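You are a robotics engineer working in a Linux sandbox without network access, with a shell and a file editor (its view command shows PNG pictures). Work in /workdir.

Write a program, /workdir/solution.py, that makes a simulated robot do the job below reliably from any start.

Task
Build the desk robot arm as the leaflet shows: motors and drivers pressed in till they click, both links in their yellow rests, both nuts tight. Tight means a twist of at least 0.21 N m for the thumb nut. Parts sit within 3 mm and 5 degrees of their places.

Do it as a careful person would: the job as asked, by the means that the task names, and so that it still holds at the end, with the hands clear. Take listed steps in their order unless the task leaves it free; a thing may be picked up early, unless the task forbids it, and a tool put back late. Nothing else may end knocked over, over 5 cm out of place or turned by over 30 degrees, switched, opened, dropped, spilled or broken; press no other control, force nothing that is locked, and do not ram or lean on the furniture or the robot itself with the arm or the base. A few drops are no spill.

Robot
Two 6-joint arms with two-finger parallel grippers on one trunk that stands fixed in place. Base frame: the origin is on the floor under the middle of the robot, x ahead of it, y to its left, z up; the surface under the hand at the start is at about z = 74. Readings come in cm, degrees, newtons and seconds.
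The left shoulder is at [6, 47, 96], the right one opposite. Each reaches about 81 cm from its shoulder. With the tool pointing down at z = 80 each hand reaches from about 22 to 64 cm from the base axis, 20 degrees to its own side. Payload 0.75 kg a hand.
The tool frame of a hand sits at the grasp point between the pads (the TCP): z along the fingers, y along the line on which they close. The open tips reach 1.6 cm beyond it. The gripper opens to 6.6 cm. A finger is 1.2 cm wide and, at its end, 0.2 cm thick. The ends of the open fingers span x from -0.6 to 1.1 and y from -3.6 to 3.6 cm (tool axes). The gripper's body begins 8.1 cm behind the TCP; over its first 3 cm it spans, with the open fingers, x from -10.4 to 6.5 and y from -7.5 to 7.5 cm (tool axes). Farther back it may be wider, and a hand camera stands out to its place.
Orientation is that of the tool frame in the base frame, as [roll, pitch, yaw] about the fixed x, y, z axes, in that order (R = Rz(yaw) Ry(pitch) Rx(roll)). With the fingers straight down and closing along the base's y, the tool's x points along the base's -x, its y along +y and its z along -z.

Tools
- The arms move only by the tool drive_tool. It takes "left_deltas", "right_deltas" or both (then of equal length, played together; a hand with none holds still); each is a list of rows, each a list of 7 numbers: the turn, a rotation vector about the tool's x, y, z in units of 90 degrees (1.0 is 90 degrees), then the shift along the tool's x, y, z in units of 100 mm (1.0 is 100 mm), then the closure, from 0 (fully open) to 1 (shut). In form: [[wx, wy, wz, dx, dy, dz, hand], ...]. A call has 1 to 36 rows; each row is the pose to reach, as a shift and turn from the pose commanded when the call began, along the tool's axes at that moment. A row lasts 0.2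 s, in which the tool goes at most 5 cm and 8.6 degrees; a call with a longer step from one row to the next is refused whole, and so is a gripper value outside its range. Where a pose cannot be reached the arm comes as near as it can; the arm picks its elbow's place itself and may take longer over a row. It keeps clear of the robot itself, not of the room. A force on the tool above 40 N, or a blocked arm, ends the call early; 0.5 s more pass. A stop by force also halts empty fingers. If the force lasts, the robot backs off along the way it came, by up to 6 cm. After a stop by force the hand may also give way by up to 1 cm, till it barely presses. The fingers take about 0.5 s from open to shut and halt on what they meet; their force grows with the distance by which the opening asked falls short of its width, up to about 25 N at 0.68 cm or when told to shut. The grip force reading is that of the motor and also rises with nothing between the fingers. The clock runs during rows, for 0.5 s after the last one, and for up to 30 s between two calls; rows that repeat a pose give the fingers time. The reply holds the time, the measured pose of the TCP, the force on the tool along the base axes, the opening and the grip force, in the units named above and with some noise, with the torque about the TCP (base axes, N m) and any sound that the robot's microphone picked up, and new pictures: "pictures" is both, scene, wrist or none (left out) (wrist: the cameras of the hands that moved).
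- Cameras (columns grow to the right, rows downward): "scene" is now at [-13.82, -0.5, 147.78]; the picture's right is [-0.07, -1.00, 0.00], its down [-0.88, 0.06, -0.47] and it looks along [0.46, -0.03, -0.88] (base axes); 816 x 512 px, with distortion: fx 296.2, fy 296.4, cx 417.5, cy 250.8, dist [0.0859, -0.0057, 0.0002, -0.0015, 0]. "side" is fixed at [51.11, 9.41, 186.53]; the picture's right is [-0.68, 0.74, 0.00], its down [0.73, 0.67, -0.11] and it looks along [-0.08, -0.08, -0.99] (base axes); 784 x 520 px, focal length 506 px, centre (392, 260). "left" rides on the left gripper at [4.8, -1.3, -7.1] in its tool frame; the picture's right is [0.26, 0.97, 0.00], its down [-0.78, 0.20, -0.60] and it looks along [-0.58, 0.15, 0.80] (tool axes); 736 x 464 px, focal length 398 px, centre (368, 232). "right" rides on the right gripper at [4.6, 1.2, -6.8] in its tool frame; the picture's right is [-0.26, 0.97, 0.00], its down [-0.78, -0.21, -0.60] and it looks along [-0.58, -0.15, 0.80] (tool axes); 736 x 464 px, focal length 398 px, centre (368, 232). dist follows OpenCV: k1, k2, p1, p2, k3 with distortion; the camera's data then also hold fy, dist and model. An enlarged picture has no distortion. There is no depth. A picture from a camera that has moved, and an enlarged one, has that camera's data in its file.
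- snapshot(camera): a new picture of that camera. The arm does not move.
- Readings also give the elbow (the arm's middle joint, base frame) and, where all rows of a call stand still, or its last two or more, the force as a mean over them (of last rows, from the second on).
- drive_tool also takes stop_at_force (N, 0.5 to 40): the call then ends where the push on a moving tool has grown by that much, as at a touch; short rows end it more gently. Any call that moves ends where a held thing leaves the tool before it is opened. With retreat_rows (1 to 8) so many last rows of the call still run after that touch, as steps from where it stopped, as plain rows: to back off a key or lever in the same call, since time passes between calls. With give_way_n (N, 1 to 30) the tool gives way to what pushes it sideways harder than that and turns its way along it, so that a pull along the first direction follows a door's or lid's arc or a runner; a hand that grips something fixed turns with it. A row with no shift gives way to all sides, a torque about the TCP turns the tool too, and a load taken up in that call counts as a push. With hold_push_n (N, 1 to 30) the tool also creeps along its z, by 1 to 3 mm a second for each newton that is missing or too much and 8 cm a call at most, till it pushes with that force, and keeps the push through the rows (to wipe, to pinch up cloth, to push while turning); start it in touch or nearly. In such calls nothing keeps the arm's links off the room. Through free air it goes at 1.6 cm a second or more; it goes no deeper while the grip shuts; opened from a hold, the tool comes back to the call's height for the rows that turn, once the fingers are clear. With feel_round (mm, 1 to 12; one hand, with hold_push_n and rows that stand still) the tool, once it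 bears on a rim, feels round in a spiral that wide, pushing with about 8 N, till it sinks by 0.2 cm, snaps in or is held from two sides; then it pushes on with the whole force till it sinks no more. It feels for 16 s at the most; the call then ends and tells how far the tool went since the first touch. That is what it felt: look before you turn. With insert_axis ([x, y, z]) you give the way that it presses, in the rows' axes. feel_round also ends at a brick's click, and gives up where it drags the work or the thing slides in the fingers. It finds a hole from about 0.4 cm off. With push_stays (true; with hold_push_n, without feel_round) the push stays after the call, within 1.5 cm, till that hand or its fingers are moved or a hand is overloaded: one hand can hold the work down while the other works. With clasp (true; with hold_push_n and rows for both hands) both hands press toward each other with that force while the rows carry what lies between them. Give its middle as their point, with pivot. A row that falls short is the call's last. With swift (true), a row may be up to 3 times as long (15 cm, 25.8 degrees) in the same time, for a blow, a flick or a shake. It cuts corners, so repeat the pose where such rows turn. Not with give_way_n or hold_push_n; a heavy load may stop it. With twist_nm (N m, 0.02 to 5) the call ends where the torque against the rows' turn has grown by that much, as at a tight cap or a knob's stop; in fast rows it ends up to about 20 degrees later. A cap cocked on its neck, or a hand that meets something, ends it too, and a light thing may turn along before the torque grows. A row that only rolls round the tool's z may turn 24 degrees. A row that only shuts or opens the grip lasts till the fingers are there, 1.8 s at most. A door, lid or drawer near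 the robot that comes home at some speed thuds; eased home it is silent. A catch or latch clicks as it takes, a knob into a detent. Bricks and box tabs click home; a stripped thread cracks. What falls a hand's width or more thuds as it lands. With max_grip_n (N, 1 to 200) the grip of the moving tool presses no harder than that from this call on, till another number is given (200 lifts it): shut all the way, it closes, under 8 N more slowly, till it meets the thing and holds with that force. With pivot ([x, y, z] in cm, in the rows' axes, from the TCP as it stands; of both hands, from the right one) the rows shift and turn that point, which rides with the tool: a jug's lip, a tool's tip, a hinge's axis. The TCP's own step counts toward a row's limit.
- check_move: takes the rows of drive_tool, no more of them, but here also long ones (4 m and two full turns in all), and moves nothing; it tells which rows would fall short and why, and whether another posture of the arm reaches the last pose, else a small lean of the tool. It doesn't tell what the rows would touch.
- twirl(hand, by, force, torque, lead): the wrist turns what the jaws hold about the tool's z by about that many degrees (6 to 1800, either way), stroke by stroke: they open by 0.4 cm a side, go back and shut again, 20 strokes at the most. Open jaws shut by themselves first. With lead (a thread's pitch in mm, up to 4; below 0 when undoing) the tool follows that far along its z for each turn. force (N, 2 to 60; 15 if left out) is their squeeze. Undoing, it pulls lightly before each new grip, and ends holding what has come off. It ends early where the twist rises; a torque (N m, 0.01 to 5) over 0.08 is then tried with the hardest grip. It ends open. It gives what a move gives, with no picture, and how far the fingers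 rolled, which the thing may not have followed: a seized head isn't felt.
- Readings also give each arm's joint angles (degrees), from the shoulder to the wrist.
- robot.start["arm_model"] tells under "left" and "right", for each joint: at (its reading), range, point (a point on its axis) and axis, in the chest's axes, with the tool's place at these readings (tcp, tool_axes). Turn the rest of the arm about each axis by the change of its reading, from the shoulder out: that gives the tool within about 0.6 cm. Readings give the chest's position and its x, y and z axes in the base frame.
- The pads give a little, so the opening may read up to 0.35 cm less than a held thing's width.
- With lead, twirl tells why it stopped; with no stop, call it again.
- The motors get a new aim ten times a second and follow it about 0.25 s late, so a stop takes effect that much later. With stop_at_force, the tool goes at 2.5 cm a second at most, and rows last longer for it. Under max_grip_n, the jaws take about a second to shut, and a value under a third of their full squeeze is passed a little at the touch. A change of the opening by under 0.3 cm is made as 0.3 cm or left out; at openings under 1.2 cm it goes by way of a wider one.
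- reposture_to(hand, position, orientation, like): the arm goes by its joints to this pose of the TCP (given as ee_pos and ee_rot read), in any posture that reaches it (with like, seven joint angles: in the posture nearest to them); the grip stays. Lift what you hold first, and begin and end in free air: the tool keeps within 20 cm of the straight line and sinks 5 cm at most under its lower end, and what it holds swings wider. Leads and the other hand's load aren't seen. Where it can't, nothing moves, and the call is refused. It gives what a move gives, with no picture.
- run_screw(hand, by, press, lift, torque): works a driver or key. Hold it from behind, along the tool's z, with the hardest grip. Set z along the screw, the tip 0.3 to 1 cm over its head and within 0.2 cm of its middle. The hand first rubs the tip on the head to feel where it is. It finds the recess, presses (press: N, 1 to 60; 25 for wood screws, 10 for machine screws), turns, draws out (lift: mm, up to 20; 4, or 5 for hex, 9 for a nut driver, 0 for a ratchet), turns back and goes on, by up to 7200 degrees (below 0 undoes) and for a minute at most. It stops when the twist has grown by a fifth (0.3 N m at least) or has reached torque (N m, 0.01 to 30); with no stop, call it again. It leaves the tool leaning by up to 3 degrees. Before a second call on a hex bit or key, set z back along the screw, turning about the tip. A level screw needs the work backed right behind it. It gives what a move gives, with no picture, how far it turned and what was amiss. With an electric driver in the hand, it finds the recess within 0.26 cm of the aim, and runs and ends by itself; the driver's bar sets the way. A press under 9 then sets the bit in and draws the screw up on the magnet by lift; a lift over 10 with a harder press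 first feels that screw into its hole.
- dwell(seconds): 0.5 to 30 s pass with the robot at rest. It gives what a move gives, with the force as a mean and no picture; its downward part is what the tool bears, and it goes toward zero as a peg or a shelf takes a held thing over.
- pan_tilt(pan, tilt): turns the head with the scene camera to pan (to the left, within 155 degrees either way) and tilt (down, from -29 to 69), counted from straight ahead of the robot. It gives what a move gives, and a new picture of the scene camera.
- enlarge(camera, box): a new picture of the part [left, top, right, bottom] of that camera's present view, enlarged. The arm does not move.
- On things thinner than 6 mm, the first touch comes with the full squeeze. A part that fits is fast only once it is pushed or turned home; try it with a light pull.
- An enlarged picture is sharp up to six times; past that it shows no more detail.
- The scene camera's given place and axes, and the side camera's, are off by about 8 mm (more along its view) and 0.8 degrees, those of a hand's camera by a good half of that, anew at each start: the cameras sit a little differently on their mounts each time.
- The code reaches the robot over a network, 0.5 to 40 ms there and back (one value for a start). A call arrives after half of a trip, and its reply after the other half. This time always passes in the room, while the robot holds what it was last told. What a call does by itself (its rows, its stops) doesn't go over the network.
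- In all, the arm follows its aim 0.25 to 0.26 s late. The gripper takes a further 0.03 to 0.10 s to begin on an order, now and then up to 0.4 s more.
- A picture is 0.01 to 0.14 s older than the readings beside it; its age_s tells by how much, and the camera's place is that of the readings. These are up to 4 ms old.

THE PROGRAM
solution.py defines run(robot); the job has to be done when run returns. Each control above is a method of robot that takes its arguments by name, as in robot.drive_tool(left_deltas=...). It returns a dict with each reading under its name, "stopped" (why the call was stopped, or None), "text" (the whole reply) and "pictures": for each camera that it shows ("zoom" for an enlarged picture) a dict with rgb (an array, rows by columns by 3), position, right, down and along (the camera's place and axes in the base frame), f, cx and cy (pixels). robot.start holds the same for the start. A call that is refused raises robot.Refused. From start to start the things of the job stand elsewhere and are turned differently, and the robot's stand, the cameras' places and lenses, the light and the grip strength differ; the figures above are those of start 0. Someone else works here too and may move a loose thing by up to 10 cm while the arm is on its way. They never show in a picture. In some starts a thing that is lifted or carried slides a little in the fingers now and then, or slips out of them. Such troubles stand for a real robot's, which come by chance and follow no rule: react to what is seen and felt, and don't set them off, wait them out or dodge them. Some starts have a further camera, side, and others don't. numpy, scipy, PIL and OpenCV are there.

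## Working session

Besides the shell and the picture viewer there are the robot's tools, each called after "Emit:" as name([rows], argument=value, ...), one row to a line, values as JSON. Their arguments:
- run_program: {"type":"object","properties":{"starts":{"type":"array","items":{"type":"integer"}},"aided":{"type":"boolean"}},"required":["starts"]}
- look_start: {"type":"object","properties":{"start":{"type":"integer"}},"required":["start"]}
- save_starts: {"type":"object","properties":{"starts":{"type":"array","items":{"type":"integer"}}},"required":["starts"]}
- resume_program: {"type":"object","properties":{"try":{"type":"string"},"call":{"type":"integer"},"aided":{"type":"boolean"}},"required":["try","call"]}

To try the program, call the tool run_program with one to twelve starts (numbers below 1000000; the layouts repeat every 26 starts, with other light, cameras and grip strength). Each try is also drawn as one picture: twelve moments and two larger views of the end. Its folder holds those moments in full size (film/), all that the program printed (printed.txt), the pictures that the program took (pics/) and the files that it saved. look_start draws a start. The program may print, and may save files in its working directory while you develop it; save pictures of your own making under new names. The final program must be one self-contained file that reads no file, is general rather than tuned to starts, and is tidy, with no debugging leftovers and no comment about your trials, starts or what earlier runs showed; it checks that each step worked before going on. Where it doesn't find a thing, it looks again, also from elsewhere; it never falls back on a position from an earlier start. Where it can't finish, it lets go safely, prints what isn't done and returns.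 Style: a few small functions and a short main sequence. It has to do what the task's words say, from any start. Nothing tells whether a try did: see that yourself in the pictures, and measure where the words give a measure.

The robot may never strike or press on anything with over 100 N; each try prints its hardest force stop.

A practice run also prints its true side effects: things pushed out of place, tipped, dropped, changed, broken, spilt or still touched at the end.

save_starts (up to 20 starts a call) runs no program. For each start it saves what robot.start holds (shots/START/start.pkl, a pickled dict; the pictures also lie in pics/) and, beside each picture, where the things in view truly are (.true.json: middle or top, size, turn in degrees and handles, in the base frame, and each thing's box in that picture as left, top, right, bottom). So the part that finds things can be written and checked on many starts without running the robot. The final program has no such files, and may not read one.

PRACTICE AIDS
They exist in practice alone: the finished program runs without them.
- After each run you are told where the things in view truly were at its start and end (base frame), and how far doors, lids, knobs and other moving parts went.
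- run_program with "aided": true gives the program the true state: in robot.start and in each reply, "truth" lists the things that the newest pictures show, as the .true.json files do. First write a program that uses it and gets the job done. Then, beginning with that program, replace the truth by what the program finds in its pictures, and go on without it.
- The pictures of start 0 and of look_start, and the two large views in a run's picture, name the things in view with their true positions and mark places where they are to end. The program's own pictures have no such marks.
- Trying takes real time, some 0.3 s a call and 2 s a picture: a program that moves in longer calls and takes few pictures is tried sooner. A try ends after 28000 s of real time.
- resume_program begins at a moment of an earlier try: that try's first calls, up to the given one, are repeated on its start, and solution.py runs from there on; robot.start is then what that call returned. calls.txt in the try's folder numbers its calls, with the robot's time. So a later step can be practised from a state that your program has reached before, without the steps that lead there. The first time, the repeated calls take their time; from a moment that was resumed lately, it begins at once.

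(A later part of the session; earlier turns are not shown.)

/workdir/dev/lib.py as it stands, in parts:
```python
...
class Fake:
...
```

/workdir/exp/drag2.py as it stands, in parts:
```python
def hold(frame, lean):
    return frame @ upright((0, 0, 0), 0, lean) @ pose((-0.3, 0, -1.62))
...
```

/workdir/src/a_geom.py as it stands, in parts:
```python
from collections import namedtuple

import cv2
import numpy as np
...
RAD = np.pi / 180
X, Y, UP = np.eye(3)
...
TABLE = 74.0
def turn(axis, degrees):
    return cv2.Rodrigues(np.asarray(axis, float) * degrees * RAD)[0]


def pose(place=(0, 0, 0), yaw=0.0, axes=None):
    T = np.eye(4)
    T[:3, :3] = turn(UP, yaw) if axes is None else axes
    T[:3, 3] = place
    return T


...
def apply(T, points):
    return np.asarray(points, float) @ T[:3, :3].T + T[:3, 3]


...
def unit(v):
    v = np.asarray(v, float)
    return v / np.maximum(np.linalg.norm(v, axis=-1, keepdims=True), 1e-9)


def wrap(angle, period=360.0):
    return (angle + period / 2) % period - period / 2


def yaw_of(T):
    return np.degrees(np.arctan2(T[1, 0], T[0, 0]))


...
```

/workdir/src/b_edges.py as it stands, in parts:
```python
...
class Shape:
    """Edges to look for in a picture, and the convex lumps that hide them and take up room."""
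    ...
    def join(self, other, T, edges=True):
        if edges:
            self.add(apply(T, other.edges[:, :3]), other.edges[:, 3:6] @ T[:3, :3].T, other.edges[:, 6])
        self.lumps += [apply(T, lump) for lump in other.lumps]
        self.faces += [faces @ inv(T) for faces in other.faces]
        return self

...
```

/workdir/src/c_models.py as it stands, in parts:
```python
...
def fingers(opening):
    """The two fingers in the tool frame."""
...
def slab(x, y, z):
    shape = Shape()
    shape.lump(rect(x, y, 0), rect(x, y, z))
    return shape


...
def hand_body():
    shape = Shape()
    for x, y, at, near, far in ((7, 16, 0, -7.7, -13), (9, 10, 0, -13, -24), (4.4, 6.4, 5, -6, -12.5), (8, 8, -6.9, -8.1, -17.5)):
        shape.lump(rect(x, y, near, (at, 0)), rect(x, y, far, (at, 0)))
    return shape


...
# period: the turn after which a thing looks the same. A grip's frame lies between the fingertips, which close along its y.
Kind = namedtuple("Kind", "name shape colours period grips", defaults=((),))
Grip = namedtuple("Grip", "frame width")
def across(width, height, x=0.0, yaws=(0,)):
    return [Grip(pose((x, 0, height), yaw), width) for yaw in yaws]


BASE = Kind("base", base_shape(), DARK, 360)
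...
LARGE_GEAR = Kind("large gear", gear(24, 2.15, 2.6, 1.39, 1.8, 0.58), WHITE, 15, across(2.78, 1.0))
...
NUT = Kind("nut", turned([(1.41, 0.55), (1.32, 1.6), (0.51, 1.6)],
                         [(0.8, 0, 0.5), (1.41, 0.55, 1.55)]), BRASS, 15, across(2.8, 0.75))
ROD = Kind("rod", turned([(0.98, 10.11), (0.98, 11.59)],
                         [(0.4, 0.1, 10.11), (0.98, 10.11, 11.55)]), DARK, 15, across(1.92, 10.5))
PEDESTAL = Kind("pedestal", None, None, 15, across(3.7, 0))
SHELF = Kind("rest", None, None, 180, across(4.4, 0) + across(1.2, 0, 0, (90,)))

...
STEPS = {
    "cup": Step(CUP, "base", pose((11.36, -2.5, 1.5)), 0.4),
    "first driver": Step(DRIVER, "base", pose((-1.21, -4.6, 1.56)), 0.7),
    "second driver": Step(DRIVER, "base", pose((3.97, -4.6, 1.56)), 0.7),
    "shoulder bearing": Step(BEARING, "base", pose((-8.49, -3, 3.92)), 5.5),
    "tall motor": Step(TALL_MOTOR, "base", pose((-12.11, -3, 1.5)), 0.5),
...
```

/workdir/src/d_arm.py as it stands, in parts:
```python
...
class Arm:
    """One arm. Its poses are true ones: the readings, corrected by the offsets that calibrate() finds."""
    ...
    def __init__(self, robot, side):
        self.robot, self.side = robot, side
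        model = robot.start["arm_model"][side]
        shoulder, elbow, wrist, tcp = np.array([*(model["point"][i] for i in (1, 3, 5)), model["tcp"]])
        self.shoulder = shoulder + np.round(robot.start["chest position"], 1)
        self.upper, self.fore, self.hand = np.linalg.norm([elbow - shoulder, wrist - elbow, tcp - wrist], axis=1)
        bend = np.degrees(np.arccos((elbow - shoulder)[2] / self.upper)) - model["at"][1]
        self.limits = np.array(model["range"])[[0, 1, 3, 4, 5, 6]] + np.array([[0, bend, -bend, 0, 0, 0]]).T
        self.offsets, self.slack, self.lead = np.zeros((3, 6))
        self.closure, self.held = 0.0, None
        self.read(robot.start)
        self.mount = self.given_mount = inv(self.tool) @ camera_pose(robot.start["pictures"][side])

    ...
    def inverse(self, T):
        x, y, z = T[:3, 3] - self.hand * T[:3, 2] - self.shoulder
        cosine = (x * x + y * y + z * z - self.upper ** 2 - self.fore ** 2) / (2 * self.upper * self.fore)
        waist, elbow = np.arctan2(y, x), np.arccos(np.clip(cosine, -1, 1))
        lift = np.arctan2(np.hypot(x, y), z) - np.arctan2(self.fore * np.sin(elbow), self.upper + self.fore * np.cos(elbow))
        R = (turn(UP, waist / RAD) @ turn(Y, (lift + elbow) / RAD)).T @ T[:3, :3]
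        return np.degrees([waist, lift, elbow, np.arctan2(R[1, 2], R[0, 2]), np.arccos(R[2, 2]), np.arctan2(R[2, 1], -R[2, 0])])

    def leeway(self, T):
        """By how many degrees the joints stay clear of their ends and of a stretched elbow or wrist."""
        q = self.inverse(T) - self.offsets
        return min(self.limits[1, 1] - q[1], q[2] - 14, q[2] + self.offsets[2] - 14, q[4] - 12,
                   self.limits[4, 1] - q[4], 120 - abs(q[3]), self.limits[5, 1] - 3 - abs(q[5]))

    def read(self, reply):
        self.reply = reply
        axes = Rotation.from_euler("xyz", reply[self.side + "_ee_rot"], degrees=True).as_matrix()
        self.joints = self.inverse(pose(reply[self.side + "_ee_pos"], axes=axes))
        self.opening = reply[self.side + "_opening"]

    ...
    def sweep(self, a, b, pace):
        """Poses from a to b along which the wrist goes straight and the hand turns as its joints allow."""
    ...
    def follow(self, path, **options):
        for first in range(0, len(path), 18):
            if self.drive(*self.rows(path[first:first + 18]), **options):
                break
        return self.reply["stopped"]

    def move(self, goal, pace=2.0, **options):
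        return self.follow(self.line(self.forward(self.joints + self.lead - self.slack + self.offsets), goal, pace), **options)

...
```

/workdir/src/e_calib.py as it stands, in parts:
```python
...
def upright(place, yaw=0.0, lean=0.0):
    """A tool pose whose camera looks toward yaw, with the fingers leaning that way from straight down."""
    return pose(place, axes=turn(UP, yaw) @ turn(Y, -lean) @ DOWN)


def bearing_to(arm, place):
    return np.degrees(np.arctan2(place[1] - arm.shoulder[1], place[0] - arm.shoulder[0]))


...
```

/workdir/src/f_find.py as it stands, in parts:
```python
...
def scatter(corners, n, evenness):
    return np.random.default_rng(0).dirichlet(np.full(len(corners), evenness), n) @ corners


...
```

View /workdir/start0/pics/000_scene.png

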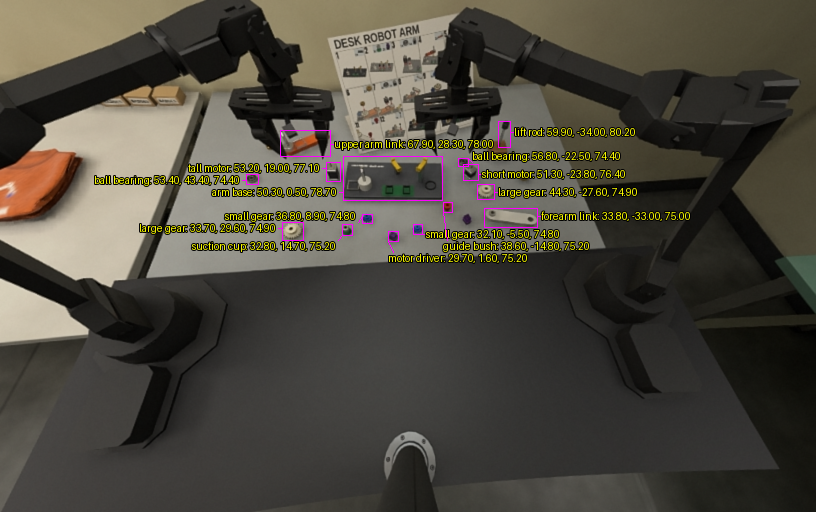

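```bash
cd /workdir; ls runs runs/018*105* pics; cat dev/layouts.py; python3 dev/layouts.py | head -60; cat start0/pics/000_scene.true.json 2>/dev/null | head -c 1500; ls shots/0 shots/0/pics
```

```text
pics:

runs:
003_start0
004_start0
005_start0
006_start0
007_start0
008_start0
009_start10
009_start6
010_start10
011_start30
011_start35
011_start4
011_start9
012_start0
012_start10
013_start10
014_start0
014_start10
015_start0
015_start10
016_start10
016_start25
016_start6
016_start7
017_start0
017_start1
017_start13
017_start9
018_start105
018_start106
018_start107
018_start113
018_start114
018_start116
018_start117
018_start120
018_start121
018_start126

runs/018_start105:
calls.txt
film
film.png
pics
printed.txt
solution.py
survey.pkl
import json,glob,pickle,numpy as np
import sys
for s in range(26):
    th={}
    for f in glob.glob(f'shots/{s}/pics/*.true.json'):
        for t in json.load(open(f))['things']:
            th[(t['name'],tuple(t['centre']))]=t
    st=pickle.load(open(f'shots/{s}/start.pkl','rb'))
    b=[t for t in th.values() if t['name']=='arm base'][0]
    print(s,len(th),'side' in st['pictures'],'base',b['centre'],b['yaw'],b['size'],'chest',st['chest position'],'tableZ',b['foot_top_z'][0], st['head pan, tilt'])
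    out=[]
    for (n,c),t in sorted(th.items()):
        if n=='arm base': continue
        dl=np.hypot(c[0]-6,c[1]-47); dr=np.hypot(c[0]-6,c[1]+47)
        out.append(f"{''.join(w[:3] for w in n.split())}({c[0]:.0f},{c[1]:.0f}{'L' if dl<59 else ''}{'R' if dr<59 else ''}{'!%.0f'%min(dl,dr) if min(dl,dr)>=59 else ''})")
    print('   ',' '.join(out))
0 16 True base [50.3, 0.5, 78.7] -94.0 [30.0, 14.0, 9.4] chest [-0.01, 0.0, 95.99] tableZ 74.0 [-4.2, 62.2]
    balbea(53,43L) balbea(57,-22R) forlin(34,-33R) guibus(39,-15R) largea(34,30L) largea(44,-28R) lifrod(60,-34R) motdri(30,2LR) shomot(51,-24R) smagea(32,-6LR) smagea(37,9L) succup(33,15L) talmot(53,19L) thunut(66,39!61) upparmlin(68,28!65)
1 16 True base [57.1, 1.3, 78.7] 102.0 [30.0, 14.0, 9.4] chest [0.01, -0.02, 96.01] tableZ 74.0 [-13.2, 59.4]
    balbea(32,11L) balbea(75,-44!69) forlin(46,-43R) guibus(45,-25R) largea(37,23L) largea(64,-35!59) lifrod(56,-38R) motdri(50,29L) shomot(56,-26R) smagea(35,0LR) smagea(51,22L) succup(44,-6R) talmot(67,42!61) thunut(40,13L) upparmlin(66,33!62)
2 16 True base [48.0, 3.5, 78.7] -97.0 [30.0, 14.0, 9.4] chest [0.01, -0.01, 96.0] tableZ 74.0 [10.4, 46.5]
    balbea(50,-22R) balbea(53,42L) forlin(72,-44!66) guibus(54,26L) largea(29,34L) largea(38,-34R) lifrod(65,-27!62) motdri(46,51L) shomot(44,-26R) smagea(34,-12R) smagea(64,34!60) succup(29,23L) talmot(62,-6!70) thunut(33,14L) upparmlin(51,35L)
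3 16 True base [52.8, 2.5, 78.7] -84.0 [30.0, 14.0, 9.4] chest [0.0, 0.01, 96.0] tableZ 74.0 [9.1, 46.3]
    balbea(39,-13R) balbea(66,26!63) forlin(63,-28!60) guibus(44,23L) largea(36,26L) largea(38,-46R) lifrod(48,-31R) motdri(65,4!73) shomot(41,-3R) smagea(48,-17R) smagea(50,35L) succup(31,-13R) talmot(46,41L) thunut(51,28L) upparmlin(36,43L)
4 16 True base [51.9, -1.1, 78.7] 85.0 [30.0, 14.0, 9.4] chest [-0.01, 0.02, 96.0] tableZ 74.0 [6.7, 53.7]
    balbea(28,19L) balbea(33,-11R) forlin(35,-42R) guibus(29,-25R) largea(49,34L) largea(50,-53R) lifrod(57,-34R) motdri(43,41L) shomot(37,-23R) smagea(36,-5R) smagea(36,10L) succup(35,3LR) talmot(50,19L) thunut(30,36L) upparmlin(60,43L)
5 16 True base [52.3, 1.7, 78.7] -77.0 [30.0, 14.0, 9.4] chest [-0.01, 0.0, 96.01] tableZ 74.0 [-3.4, 61.3]
    balbea(28,-11R) balbea(42,42L) forlin(69,-26!66) guibus(35,9L) largea(40,30L) largea(41,-42R) lifrod(58,-37R) motdri(31,0LR) shomot(66,-34!61) smagea(46,-25R) smagea(52,52L) succup(30,16L) talmot(48,39L) thunut(28,41L) upparmlin(56,38L)
6 16 True base [44.1, -3.8, 78.7] -92.0 [30.0, 14.0, 9.4] chest [-0.03, -0.0, 95.99] tableZ 74.0 [-0.7, 50.5]
    balbea(30,4LR) balbea(31,34L) forlin(64,-38R) guibus(32,-20R) largea(32,21L) largea(38,-38R) lifrod(52,-41R) motdri(58,6!66) shomot(42,-27R) smagea(44,20L) smagea(59,-19!60) succup(31,10L) talmot(49,34L) thunut(42,31L) upparmlin(63,32!59)
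7 16 True base [49.1, 3.7, 78.7] -91.0 [30.0, 14.0, 9.4] chest [0.0, -0.0, 96.0] tableZ 74.0 [-0.2, 49.8]
    balbea(46,-28R) balbea(50,26L) forlin(56,-26R) guibus(28,-6LR) largea(38,41L) largea(40,-40R) lifrod(64,-40R) motdri(30,14L) shomot(35,-33R) smagea(32,-19R) smagea(33,-2LR) succup(35,21L) talmot(36,12L) thunut(44,48L) upparmlin(62,37L)
8 16 True base [49.6, 14.9, 78.7] -87.0 [30.0, 14.0, 9.4] chest [-0.0, -0.01, 96.01] tableZ 74.0 [-3.7, 54.1]
    balbea(47,-39R) balbea(62,52L) forlin(51,-19R) guibus(35,-23R) largea(35,26L) largea(36,-16R) lifrod(56,-29R) motdri(43,35L) shomot(64,-25!62) smagea(53,-9!60) smagea(69,44!63) succup(38,5L) talmot(59,38L) thunut(42,46L) upparmlin(52,54L)
9 16 True base [55.4, 14.5, 78.7] -94.0 [30.0, 14.0, 9.4] chest [0.0, -0.0, 96.0] tableZ 74.0 [3.4, 51.5]
    balbea(32,-11R) balbea(53,34L) forlin(41,-7R) guibus(47,35L) largea(43,-31R) largea(62,45L) lifrod(58,-23R) motdri(33,18L) shomot(53,-14R) smagea(32,30L) smagea(58,-42R) succup(35,11L) talmot(47,43L) thunut(40,60L) upparmlin(59,53L)
10 16 True base [43.5, -2.0, 78.7] -90.0 [30.0, 14.0, 9.4] chest [-0.01, -0.0, 96.01] tableZ 74.0 [3.7, 58.0]
    balbea(55,-5!65) balbea(57,-12!61) forlin(44,-25R) guibus(31,-5LR) largea(29,38L) largea(31,-37R) lifrod(41,-41R) motdri(28,3LR) shomot(41,-52R) smagea(23,-8LR) smagea(60,-39R) succup(31,29L) talmot(58,22L) thunut(46,37L) upparmlin(44,28L)
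11 16 True base [48.5, -7.0, 78.7] -90.0 [30.0, 14.0, 9.4] chest [0.01, 0.01, 96.0] tableZ 74.0 [3.8, 57.4]
    balbea(36,-49R) balbea(57,12!62) forlin(48,-37R) guibus(28,-14R) largea(32,-41R) largea(44,22L) lifrod(63,-38R) motdri(27,13L) shomot(69,-41!63) smagea(34,36L) smagea(47,-26R) succup(37,-28R) talmot(35,19L) thunut(52,19L) upparmlin(60,26L)
12 16 True base [54.9, -3.8, 78.7] 96.0 [30.0, 14.0, 9.4] chest [-0.04, 0.01, 96.03] tableZ 74.0 [2.1, 49.3]
    balbea(40,-8R) balbea(42,13L) forlin(65,-32!61) guibus(47,17L) largea(46,-31R) largea(58,30L) lifrod(52,-50R) motdri(34,-14R) shomot(73,-43!67) smagea(33,7L) smagea(43,-1R) succup(34,-0LR) talmot(53,20L) thunut(71,37!65) upparmlin(52,42L)
13 16 True base [55.4, -2.0, 78.7] -110.0 [30.0, 14.0, 9.4] chest [-0.02, -0.0, 96.0] tableZ 74.0 [2.8, 42.7]
    balbea(39,-16R) balbea(44,32L) forlin(56,-32R) guibus(33,24L) largea(46,-31R) largea(49,23L) lifrod(69,-38!63) motdri(40,-4R) shomot(68,-30!64) smagea(34,-10R) smagea(71,31!67) succup(42,18L) talmot(32,9L) thunut(56,39L) upparmlin(57,27L)
14 16 True base [48.5, 3.0, 78.7] -90.0 [30.0, 14.0, 9.4] chest [-0.01, 0.01, 96.0] tableZ 74.0 [-3.7, 42.0]
    balbea(33,4LR) balbea(61,1!72) forlin(49,-29R) guibus(53,-17R) largea(38,-20R) largea(61,11!66) lifrod(60,-30R) motdri(36,29L) shomot(42,-43R) smagea(30,-2LR) smagea(64,34!59) succup(36,13L) talmot(28,36L) thunut(56,25L) upparmlin(44,42L)
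15 16 True base [47.2, 14.1, 78.7] -90.0 [30.0, 14.0, 9.4] chest [-0.01, -0.01, 96.01] tableZ 74.0 [14.2, 55.7]
    balbea(33,-1LR) balbea(48,39L) forlin(62,-20!62) guibus(34,6L) largea(31,22L) largea(37,-22R) lifrod(50,-24R) motdri(41,40L) shomot(33,12L) smagea(38,34L) smagea(40,-12R) succup(59,5!67) talmot(60,24L) thunut(57,38L) upparmlin(45,54L)
16 16 True base [51.5, 0.6, 78.7] -91.0 [30.0, 14.0, 9.4] chest [0.01, 0.01, 96.01] tableZ 74.0 [-9.3, 59.2]
    balbea(45,21L) balbea(68,-34!63) forlin(43,-44R) guibus(66,-9!71) largea(36,-12R) largea(41,37L) lifrod(56,-32R) motdri(50,21L) shomot(39,-32R) smagea(32,15L) smagea(49,-27R) succup(48,-32R) talmot(37,9L) thunut(66,45!61) upparmlin(74,31!69)
17 16 True base [47.5, -9.7, 78.7] -92.0 [30.0, 14.0, 9.4] chest [0.01, 0.01, 96.0] tableZ 74.0 [-4.1, 47.6]
    balbea(60,10!65) balbea(60,-6!68) forlin(29,-40R) guibus(56,-43R) largea(38,31L) largea(47,-61R) lifrod(58,-37R) motdri(27,-17R) shomot(60,-22!59) smagea(36,-22R) smagea(43,-28R) succup(27,10L) talmot(45,23L) thunut(39,14L) upparmlin(54,16L)
18 16 True base [49.4, 4.8, 78.7] -94.0 [30.0, 14.0, 9.4] chest [-0.0, 0.01, 95.99] tableZ 74.0 [-1.5, 59.5]
    balbea(28,-19R) balbea(41,42L) forlin(35,-6R) guibus(54,26L) largea(46,-25R) largea(50,38L) lifrod(49,-38R) motdri(60,29L) shomot(72,-20!71) smagea(32,26L) smagea(38,8L) succup(37,20L) talmot(46,31L) thunut(34,38L) upparmlin(48,51L)
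19 16 True base [48.1, -8.0, 78.7] -95.0 [30.0, 14.0, 9.4] chest [-0.02, 0.0, 96.0] tableZ 74.0 [8.8, 62.2]
    balbea(39,19L) balbea(62,-39R) forlin(48,-36R) guibus(61,-29R) largea(28,-17R) largea(37,26L) lifrod(62,-46R) motdri(30,-5LR) shomot(28,-25R) smagea(33,-10R) smagea(61,2!71) succup(38,11L) talmot(34,4LR) thunut(32,10L) upparmlin(58,33L)
20 16 True base [54.6, 2.9, 78.7] 89.0 [30.0, 14.0, 9.4] chest [0.0, -0.01, 96.01] tableZ 74.0 [-4.8, 52.1]
    balbea(32,-33R) balbea(46,50L) forlin(49,-26R) guibus(28,-28R) largea(37,34L) largea(74,-36!69) lifrod(49,-40R) motdri(29,15L) shomot(43,2L) smagea(31,-13R) smagea(51,46L) succup(47,25L) talmot(39,12L) thunut(44,41L) upparmlin(56,34L)
21 16 True base [48.5, -2.0, 78.7] -90.0 [30.0, 14.0, 9.4] chest [0.01, 0.01, 96.01] tableZ 74.0 [-7.1, 64.3]
    balbea(41,-46R) balbea(42,34L) forlin(53,-28R) guibus(60,-18!61) largea(29,18L) largea(34,-11R) lifrod(60,-46R) motdri(61,1!72) shomot(39,-32R) smagea(34,-30R) smagea(43,24L) succup(27,-5LR) talmot(35,7L) thunut(58,17!60) upparmlin(56,36L)
22 16 True base [59.2, -15.2, 78.7] 85.0 [30.0, 14.0, 9.4] chest [0.01, 0.01, 95.99] tableZ 74.0 [-0.3, 53.1]
    balbea(34,-9R) balbea(65,12!69) forlin(48,-51R) guibus(50,-38R) largea(33,-39R) largea(56,33L) lifrod(71,-49!65) motdri(35,34L) shomot(57,-36R) smagea(39,7L) smagea(41,-40R) succup(34,-16R) talmot(47,39L) thunut(64,21!63) upparmlin(37,23L)
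23 16 True base [50.0, -2.6, 78.7] 80.0 [30.0, 14.0, 9.4] chest [-0.0, 0.01, 96.0] tableZ 74.0 [12.3, 50.4]
    balbea(35,-20R) balbea(56,22L) forlin(43,-28R) guibus(30,5LR) largea(29,-35R) largea(31,29L) lifrod(44,-38R) motdri(45,22L) shomot(29,-14R) smagea(31,-4LR) smagea(36,4L) succup(30,-27R) talmot(31,16L) thunut(57,30L) upparmlin(46,37L)
24 16 True base [54.7, 2.9, 78.7] -79.0 [30.0, 14.0, 9.4] chest [-0.02, 0.02, 95.99] tableZ 74.0 [7.1, 40.0]
    balbea(41,-4R) balbea(51,41L) forlin(76,-26!73) guibus(50,25L) largea(34,34L) largea(39,-32R) lifrod(60,-32R) motdri(34,-12R) shomot(66,-40!61) smagea(47,35L) smagea(49,-23R) succup(38,7L) talmot(60,26L) thunut(35,22L) upparmlin(64,42L)
25 16 True base [46.8, -2.2, 78.7] -88.0 [30.0, 14.0, 9.4] chest [0.01, 0.01, 95.98] tableZ 74.0 [-3.9, 58.3]
    balbea(59,6!67) balbea(62,-41R) forlin(51,-23R) guibus(33,-17R) largea(31,5LR) largea(32,-27R) lifrod(49,-44R) motdri(65,19!65) shomot(60,-8!67) smagea(33,33L) smagea(61,-17!63) succup(28,-6LR) talmot(52,26L) thunut(37,22L) upparmlin(53,36L)
shots/0:
pics
start.pkl

shots/0/pics:
000_left.json
000_left.png
000_left.true.json
000_right.json
000_right.png
000_right.true.json
000_scene.json
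000_scene.png
000_scene.true.json
000_side.json
000_side.png
000_side.true.json
```

```bash
cd /workdir; cat > /tmp/t.py <<'E'
exec(open('/workdir/dev/lib.py').read())
a=Arm(Fake(0),'left'); print(a.limits, a.shoulder,a.upper,a.fore,a.hand)
T=upright((40,20,75),-30,10)
t=time.time()
for i in range(1000): a.leeway(T)
print(time.time()-t)
E
python3 /tmp/t.py; head -30 runs/018_start116/calls.txt | cut -c1-150; cat runs/018_start116/printed.txt | cut -c1-300; nproc
```

```text
[[-175.    175.  ]
 [ -92.77   81.23]
 [  -9.23  166.77]
 [-175.    175.  ]
 [-105.    126.  ]
 [-175.    175.  ]] [ 6. 47. 96.] 30.59013403043537 29.996548134743772 19.971301910491462
0.027812480926513672
1 3.3 s drive_tool
2 6.4 s drive_tool
3 7.6 s pan_tilt
4 7.6 s enlarge
5 7.6 s enlarge
6 7.7 s enlarge
7 7.7 s enlarge
8 7.8 s enlarge
9 7.8 s enlarge
10 12.0 s drive_tool
11 13.0 s dwell
12 13.0 s snapshot
13 16.0 s drive_tool
14 17.0 s dwell
15 17.1 s snapshot
16 21.7 s drive_tool
17 22.7 s dwell
18 22.7 s snapshot
19 25.8 s drive_tool
20 26.8 s dwell
21 26.8 s snapshot
22 29.6 s drive_tool
23 30.6 s dwell
24 30.6 s snapshot
25 34.1 s drive_tool
26 35.1 s dwell
27 35.1 s snapshot
28 40.0 s drive_tool
29 43.6 s drive_tool
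30 44.6 s dwell
left 90 90 lean [20]
right 15 120 lean [20]
[([17.7, -15.8, -6.5], 1.19), ([15.1, 5.7, 0.0], 3.64)] None
[([12.8, -12.4, -5.6], 1.2), ([14.0, 7.1, 0.0], 3.64)] None
[([12.8, -12.1, -0.5], 1.19), ([13.7, 6.9, -0.3], 3.64)] None
by hands [array([39.2 , -0.23, 74.71]), array([39.11, -0.29, 74.19])]
2
```

```bash
cd /workdir; python3 - <<'E'
import re
s=open('src/a_geom.py').read()
s=s.replace("from collections import namedtuple\n","from collections import namedtuple\nfrom itertools import product\n")
open('src/a_geom.py','w').write(s)
s=open('src/d_arm.py').read()
s=s.replace("""        return min(self.limits[1, 1] - q[1], q[2] - 14, q[2] + self.offsets[2] - 14, q[4] - 12,
                   self.limits[4, 1] - q[4], 120 - abs(q[3]), self.limits[5, 1] - 3 - abs(q[5]))""",
"""        return min(*(self.limits[:, 1] - 3 - abs(q)), q[2] - 14, q[2] + self.offsets[2] - 14, q[4] - 12, 120 - abs(q[3]))""")
s=s.replace("self.closure, self.held = 0.0, None","self.closure = 0.0")
open('src/d_arm.py','w').write(s)
s=open('src/c_models.py').read()
s=s.replace("""Kind = namedtuple("Kind", "name shape colours period grips", defaults=((),))""",
"""LEANS = (0, 8, -8, 16, -16, 22, -24, 28, -32, 34, 40, 46)
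Kind = namedtuple("Kind", "name shape colours period grips leans", defaults=((), LEANS))""")
s=s.replace("BRASS, 15, across(2.8, 0.75))","BRASS, 15, across(2.8, 0.75, -0.3))")
s=s.replace("""PEDESTAL = Kind("pedestal", None, None, 15, across(3.7, 0))
SHELF = Kind("rest", None, None, 180, across(4.4, 0) + across(1.2, 0, 0, (90,)))""",
"""HANDLES = ((Kind("pedestal", None, None, 15, across(3.7, 2.1, 0.2), range(20, 65, 4)), pose((-8.49, -3, 0))),
           (Kind("rest", None, None, 180, across(4.4, 6.9) + across(1.2, 6.9, 0, (90,)), range(20, 70, 4)), pose((8.37, -0.88, 0), -30)))""")
open('src/c_models.py','w').write(s)
E
cat > src/g_plan.py <<'E'
# ---------------------------------------------------------------- planning

class Terrain:
    """The heights of all that stands on the table, widened by four margins."""

    MARGINS = (0.2, 0.4, 0.8, 2.4)

    def __init__(self, shape):
        heights = np.full((500, 800), TABLE, np.float32)
        for lump in sorted(shape.lumps, key=lambda lump: lump[:, 2].max()):
            cv2.fillConvexPoly(heights, cv2.convexHull(self.cells(lump)[:, ::-1].copy()), float(lump[:, 2].max()))
        discs = [cv2.getStructuringElement(cv2.MORPH_ELLIPSE, (round(10 * margin) + 1,) * 2) for margin in self.MARGINS]
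        self.maps = np.array([cv2.dilate(heights, disc) + 0.6 * margin for disc, margin in zip(discs, self.MARGINS)])

    def cells(self, points):
        return np.clip(5 * points[:, :2] + (0.5, 400.5), 0, (499, 799)).astype(np.int32)

    def gaps(self, points, margins=3):
        row, column = self.cells(points).T
        return points[:, 2] - self.maps[np.minimum(margins, 3), row, column]


def outposts(shape, n=90):
    """Points on the corners, edges and faces of a shape."""
    return np.vstack([np.r_[lump, scatter(lump, n, 1.2 / len(lump))] for lump in shape.lumps])


def hand_points(opening):
    """Points on the hand, and for each the number of the margin that it has to keep."""
    points = np.r_[outposts(fingers(opening)), outposts(hand_body())]
    return points, np.digitize(-points[:, 2], (1.0, 5.9))


def forearm_points(arm, T):
    q = arm.inverse(T)
    wrist, back = T[:3, 3] - arm.hand * T[:3, 2], -(turn(UP, q[0]) @ turn(Y, q[1] + q[2]))[:, 2]
    return wrist + np.arange(0, 24, 1.5)[:, None] * back - 3.5 * UP


def grasp_of(grip, lean):
    """The tool's pose in the frame of the thing that it holds."""
    return grip.frame @ upright(UP * 0.5 * abs(np.sin(lean * RAD)), 0, lean) @ pose((-0.3, 0, -1.62))


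BACK = pose((0, 0, -5))
Hold = namedtuple("Hold", "cost arm grip lean pose")


def holds(terrain, arm, kind, T, spare, rise=1.5, spin=0):
    """All ways in which the arm can hold the thing at T, open by spare, back away, and raise or spin it."""
    for grip in kind.grips:
        points, margins = hand_points(grip.width + spare)
        for lean, yaw in product(kind.leans, np.arange(0, 360, kind.period)):
            alike, grasp = T @ pose(yaw=yaw), grasp_of(grip, lean)
            tool = alike @ grasp
            if arm.leeway(tool) < 0:
                continue
            near = [tool, tool @ pose((0, 0, -2))] + [alike @ pose(yaw=turned) @ grasp for turned in (-spin, spin) if spin]
            leeway = min(map(arm.leeway, near + [tool @ BACK, pose(UP * rise) @ tool]))
            if leeway < 0 or terrain.gaps(forearm_points(arm, tool)).min() < 0:
                continue
            if all(terrain.gaps(apply(P, points), margins).min() > 0 for P in near):
                crowding = np.clip(-terrain.gaps(apply(tool, points), margins + 1), 0, 1).sum()
                askew = abs(wrap(yaw_of(alike @ grip.frame) - bearing_to(arm, T[:3, 3])))
                yield Hold(abs(lean) / 4 + max(8 - leeway, 0) + min(crowding / 2, 12) + askew / 40, arm, grip, lean, alike)


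def cheapest(options):
    """The best of these holds for each arm, grip and lean."""
    ranked = sorted(options, key=lambda hold: -hold.cost)
    return {(hold.arm.side, id(hold.grip), hold.lean): hold for hold in ranked}


def pair(takes, gives):
    """The cost of the best way to take a thing and give it up in one and the same hold, and these two holds."""
    return min(((takes[key].cost + gives[key].cost, takes[key], gives[key]) for key in takes.keys() & gives.keys()),
               key=lambda found: found[0], default=(np.inf, None, None))


def travel(arm, terrain, goal, load=np.zeros((0, 3))):
    """Go to the goal over all that lies between, no higher than needed. The load's points ride with the tool."""
    points = np.r_[hand_points(max(arm.opening, 0))[0], load]
    path = [arm.tool] + arm.sweep(arm.tool, goal, 2.2 if len(load) else 3.0)
    needs = np.array([-terrain.gaps(np.r_[apply(T, points), forearm_points(arm, T)]).min() for T in path])
    apart = np.maximum(abs(np.arange(len(path))[:, None] - np.arange(len(path))) - 1, 0)
    lifts = np.maximum((needs - 1.2 * apart).max(1), 0)
    path = [arm.within_reach(pose(UP * lift) @ T) for T, lift in zip(path, lifts)]
    return (lifts[0] > 0.1 and arm.move(path[0])) or arm.follow(path[1:]) or (lifts[-1] > 0.1 and arm.move(goal, 1.2))
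E
python3 - <<'E'
s=open('/workdir/src/d_arm.py').read()
s=s.replace('''    def read(self, reply):''','''    def within_reach(self, T):
        wrist = T[:3, 3] - self.hand * T[:3, 2] - self.shoulder
        excess = np.linalg.norm(wrist) - 0.995 * (self.upper + self.fore)
        return pose(-unit(wrist * [1, 1, 0]) * 1.1 * max(excess, 0)) @ T

    def read(self, reply):''')
open('/workdir/src/d_arm.py','w').write(s)
E
cat > dev/t_plan.py <<'E'
exec(open('/workdir/dev/lib.py').read())
arms=[Arm(Fake(0),s) for s in ('left','right')]
for B in (pose((38,0,74),-90),pose((38,-3,74),90)):
    placed={'base':B}; sh=Shape().join(BASE.shape,B).join(slab(18.5,130,9.5),pose((9.25,0,74)))
    for name,st in STEPS.items():
        t0=time.time(); T=placed[st.parent]@st.seat; ter=Terrain(sh); t1=time.time(); s=''
        for a in arms:
            H=cheapest(holds(ter,a,st.kind,T,1.0,st.entry+1.5,30 if st.kind is LARGE_GEAR else 0))
            s+=' | '+a.side[0]+' '+' '.join('%d:%.0f'%(h.lean,h.cost) for h in sorted(H.values(),key=lambda h:h.lean))
        print(name[:14].ljust(14),s,'%.2f %.2f'%(t1-t0,time.time()-t1))
        placed[name]=T; sh.join(st.kind.shape,T)
E
python3 dev/t_plan.py
```

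```text
cup             | l  | r -32:11 -24:10 -16:8 -8:7 8:2 16:4 22:6 28:8 34:9 40:11 46:12 0.02 0.12
first driver    | l -24:15 -24:12 -16:5 -16:9 -8:3 -8:3 0:1 0:1 8:7 8:3 16:11 16:5 22:15 22:7 28:8 34:11 | r -24:12 -16:10 -16:8 -8:5 -8:4 0:1 0:2 8:4 8:4 16:6 22:7 28:9 34:11 0.02 0.04
second driver   | l -16:10 -16:10 -8:6 0:7 8:3 16:6 16:5 22:7 22:6 28:11 28:9 34:11 | r -16:10 -16:7 -8:3 0:4 8:6 16:8 16:6 22:14 22:7 28:8 34:11 0.01 0.04
shoulder beari  | l -32:9 -24:7 -16:4 -8:2 0:0 8:2 16:4 22:6 28:8 34:9 40:11 46:12 | r -32:12 -24:10 -16:8 16:4 22:6 28:7 34:9 40:10 46:13 0.01 0.15
tall motor      | l -32:10 -24:7 -16:5 -8:3 0:1 8:3 16:5 22:6 28:8 34:9 40:11 46:12 | r -32:13 -24:11 22:11 28:8 34:10 40:11 46:13 0.01 0.03
upper link      | l -24:13 -16:15 -16:4 -8:2 0:0 8:2 16:4 22:6 28:10 | r -32:13 -24:10 -16:11 16:13 22:8 28:8 34:10 40:12 0.01 0.02
shoulder small  | l -32:9 -24:7 -16:4 -8:2 0:0 8:2 16:4 22:6 28:8 34:9 40:11 46:12 | r -32:12 -24:11 22:6 28:7 34:9 40:10 46:13 0.01 0.07
shoulder large  | l -32:10 -24:7 -16:4 -8:2 0:0 8:2 16:4 22:6 28:8 34:10 40:11 46:13 | r -32:12 -24:10 -16:8 16:4 22:6 28:7 34:9 40:14 0.01 0.18
shoulder nut    | l -32:9 -24:7 -16:4 -8:2 0:0 8:2 16:4 22:6 28:7 34:9 40:11 46:12 | r -32:11 -24:9 -16:7 16:4 22:6 28:7 34:9 40:10 46:12 0.02 0.15
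elbow bearing   | l -32:11 -24:9 -16:7 -8:6 8:2 16:4 22:6 28:7 34:9 40:11 46:12 | r -32:10 -24:8 -16:6 -8:4 0:0 8:2 16:4 22:6 28:7 34:9 40:11 46:12 0.01 0.13
short motor     | l -32:13 -24:16 0:0 8:2 16:4 22:6 28:7 34:10 | r -32:11 -24:9 -16:7 -8:5 0:6 8:4 16:6 22:7 28:9 34:11 40:12 46:14 0.01 0.03
forearm link    | l -24:9 -16:11 16:13 22:7 28:9 34:10 | r -32:12 -24:13 -16:14 -8:13 0:12 0:0 8:2 16:4 22:6 28:7 34:9 0.01 0.02
elbow small ge  | l -32:10 -24:8 -16:6 -8:4 0:0 8:2 16:4 22:6 28:7 34:9 40:11 46:12 | r -32:11 -24:9 -16:7 -8:5 8:2 16:4 22:6 28:7 34:9 40:11 46:13 0.01 0.08
elbow large ge  | l -32:12 -24:11 -16:12 -8:11 8:2 16:4 22:6 28:7 34:9 40:10 46:19 | r -32:11 -24:9 -16:7 -8:4 0:0 8:2 16:4 22:6 28:7 34:9 40:11 46:13 0.01 0.16
elbow nut       | l -32:11 -24:9 -16:7 -8:6 8:2 16:4 22:6 28:7 34:9 40:10 46:12 | r -32:10 -24:8 -16:6 -8:4 0:1 8:2 16:4 22:6 28:7 34:9 40:11 46:12 0.01 0.13
bush            | l -32:11 -24:10 22:6 28:7 34:9 40:10 46:12 | r -32:9 -24:6 -16:4 -8:2 0:0 8:2 16:4 22:6 28:7 34:9 40:11 46:12 0.01 0.14
rod             | l -32:12 28:7 34:9 40:10 46:12 | r -32:9 -24:7 -16:4 -8:2 0:0 8:2 16:4 22:6 28:7 34:9 40:11 46:12 0.01 0.14
cup             | l -32:10 -24:8 -16:6 -8:5 8:4 16:5 22:7 28:8 34:9 40:11 46:12 | r  0.01 0.11
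first driver    | l -32:12 -24:13 -24:12 -16:15 -16:10 22:12 28:12 | r -32:12 -24:10 -16:9 -16:7 -8:5 -8:5 0:2 0:1 8:9 8:3 16:12 16:5 22:16 22:7 28:10 0.01 0.03
second driver   | l 0:9 | r -16:9 -8:6 8:5 16:5 22:7 28:11 0.01 0.03
shoulder beari  | l -32:12 -24:18 28:10 34:9 40:12 46:19 | r -32:10 -24:7 -16:4 -8:2 0:0 8:2 16:4 22:6 28:8 34:9 40:11 46:12 0.01 0.12
tall motor      | l 46:20 | r -32:10 -24:7 -16:5 -8:3 0:1 8:3 16:5 22:7 28:8 34:10 40:11 46:13 0.01 0.02
upper link      | l 22:11 28:7 34:9 40:10 | r -32:11 -32:11 -24:9 -24:9 -16:7 -16:6 -8:5 -8:4 0:3 0:2 8:5 8:4 16:7 16:6 22:8 22:7 28:10 28:9 34:11 34:10 40:13 40:12 46:14 0.01 0.02
shoulder small  | l 40:13 | r -32:9 -24:7 -16:4 -8:2 0:0 8:2 16:4 22:6 28:8 34:9 40:11 46:12 0.01 0.06
shoulder large  | l 34:14 | r -32:10 -24:8 -16:4 -8:2 0:0 8:2 16:4 22:6 28:7 34:10 40:11 46:13 0.01 0.15
shoulder nut    | l -32:12 28:8 34:10 40:11 46:14 | r -32:10 -24:7 -16:4 -8:2 0:0 8:2 16:4 22:6 28:7 34:9 40:11 46:12 0.01 0.13
elbow bearing   | l -32:10 -24:8 -16:6 -8:4 0:0 8:2 16:4 22:6 28:7 34:9 40:11 46:12 | r -32:10 -24:8 -16:6 -8:2 0:0 8:2 16:4 22:6 28:7 34:9 40:11 46:12 0.01 0.17
short motor     | l 8:2 16:4 22:6 28:7 34:9 40:18 | r -32:11 -24:8 -16:6 -8:4 0:2 8:4 16:6 22:7 28:9 34:11 40:15 0.01 0.02
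forearm link    | l -32:11 -24:9 -16:7 -8:5 -8:4 0:3 0:2 8:5 8:4 16:6 22:7 28:9 34:10 40:12 46:13 | r 0:0 8:2 16:4 22:6 28:7 34:10 0.01 0.02
elbow small ge  | l -32:11 -24:9 -16:8 -8:5 8:2 16:4 22:6 28:7 34:9 40:11 46:13 | r -32:10 -24:8 -16:6 -8:2 0:0 8:2 16:4 22:6 28:7 34:9 40:11 46:12 0.01 0.08
elbow large ge  | l -32:11 -24:9 -16:7 -8:4 0:0 8:2 16:4 22:6 28:7 34:9 40:11 46:13 | r -32:11 -24:9 -16:6 -8:3 0:0 8:2 16:4 22:6 28:7 34:9 40:11 46:13 0.01 0.20
elbow nut       | l -32:10 -24:8 -16:6 -8:4 0:0 8:2 16:4 22:6 28:7 34:9 40:10 46:12 | r -32:10 -24:8 -16:6 -8:3 0:0 8:2 16:4 22:6 28:7 34:9 40:10 46:12 0.01 0.16
bush            | l -32:10 -24:8 -16:5 -8:2 0:0 8:2 16:4 22:6 28:7 34:9 40:11 46:12 | r -32:11 -24:10 22:6 28:8 34:10 40:11 46:13 0.01 0.13
rod             | l -32:10 -24:8 -16:6 -8:2 0:0 8:2 16:4 22:6 28:7 34:9 40:10 46:12 | r -32:12 28:7 34:9 40:10 46:13 0.01 0.12
```

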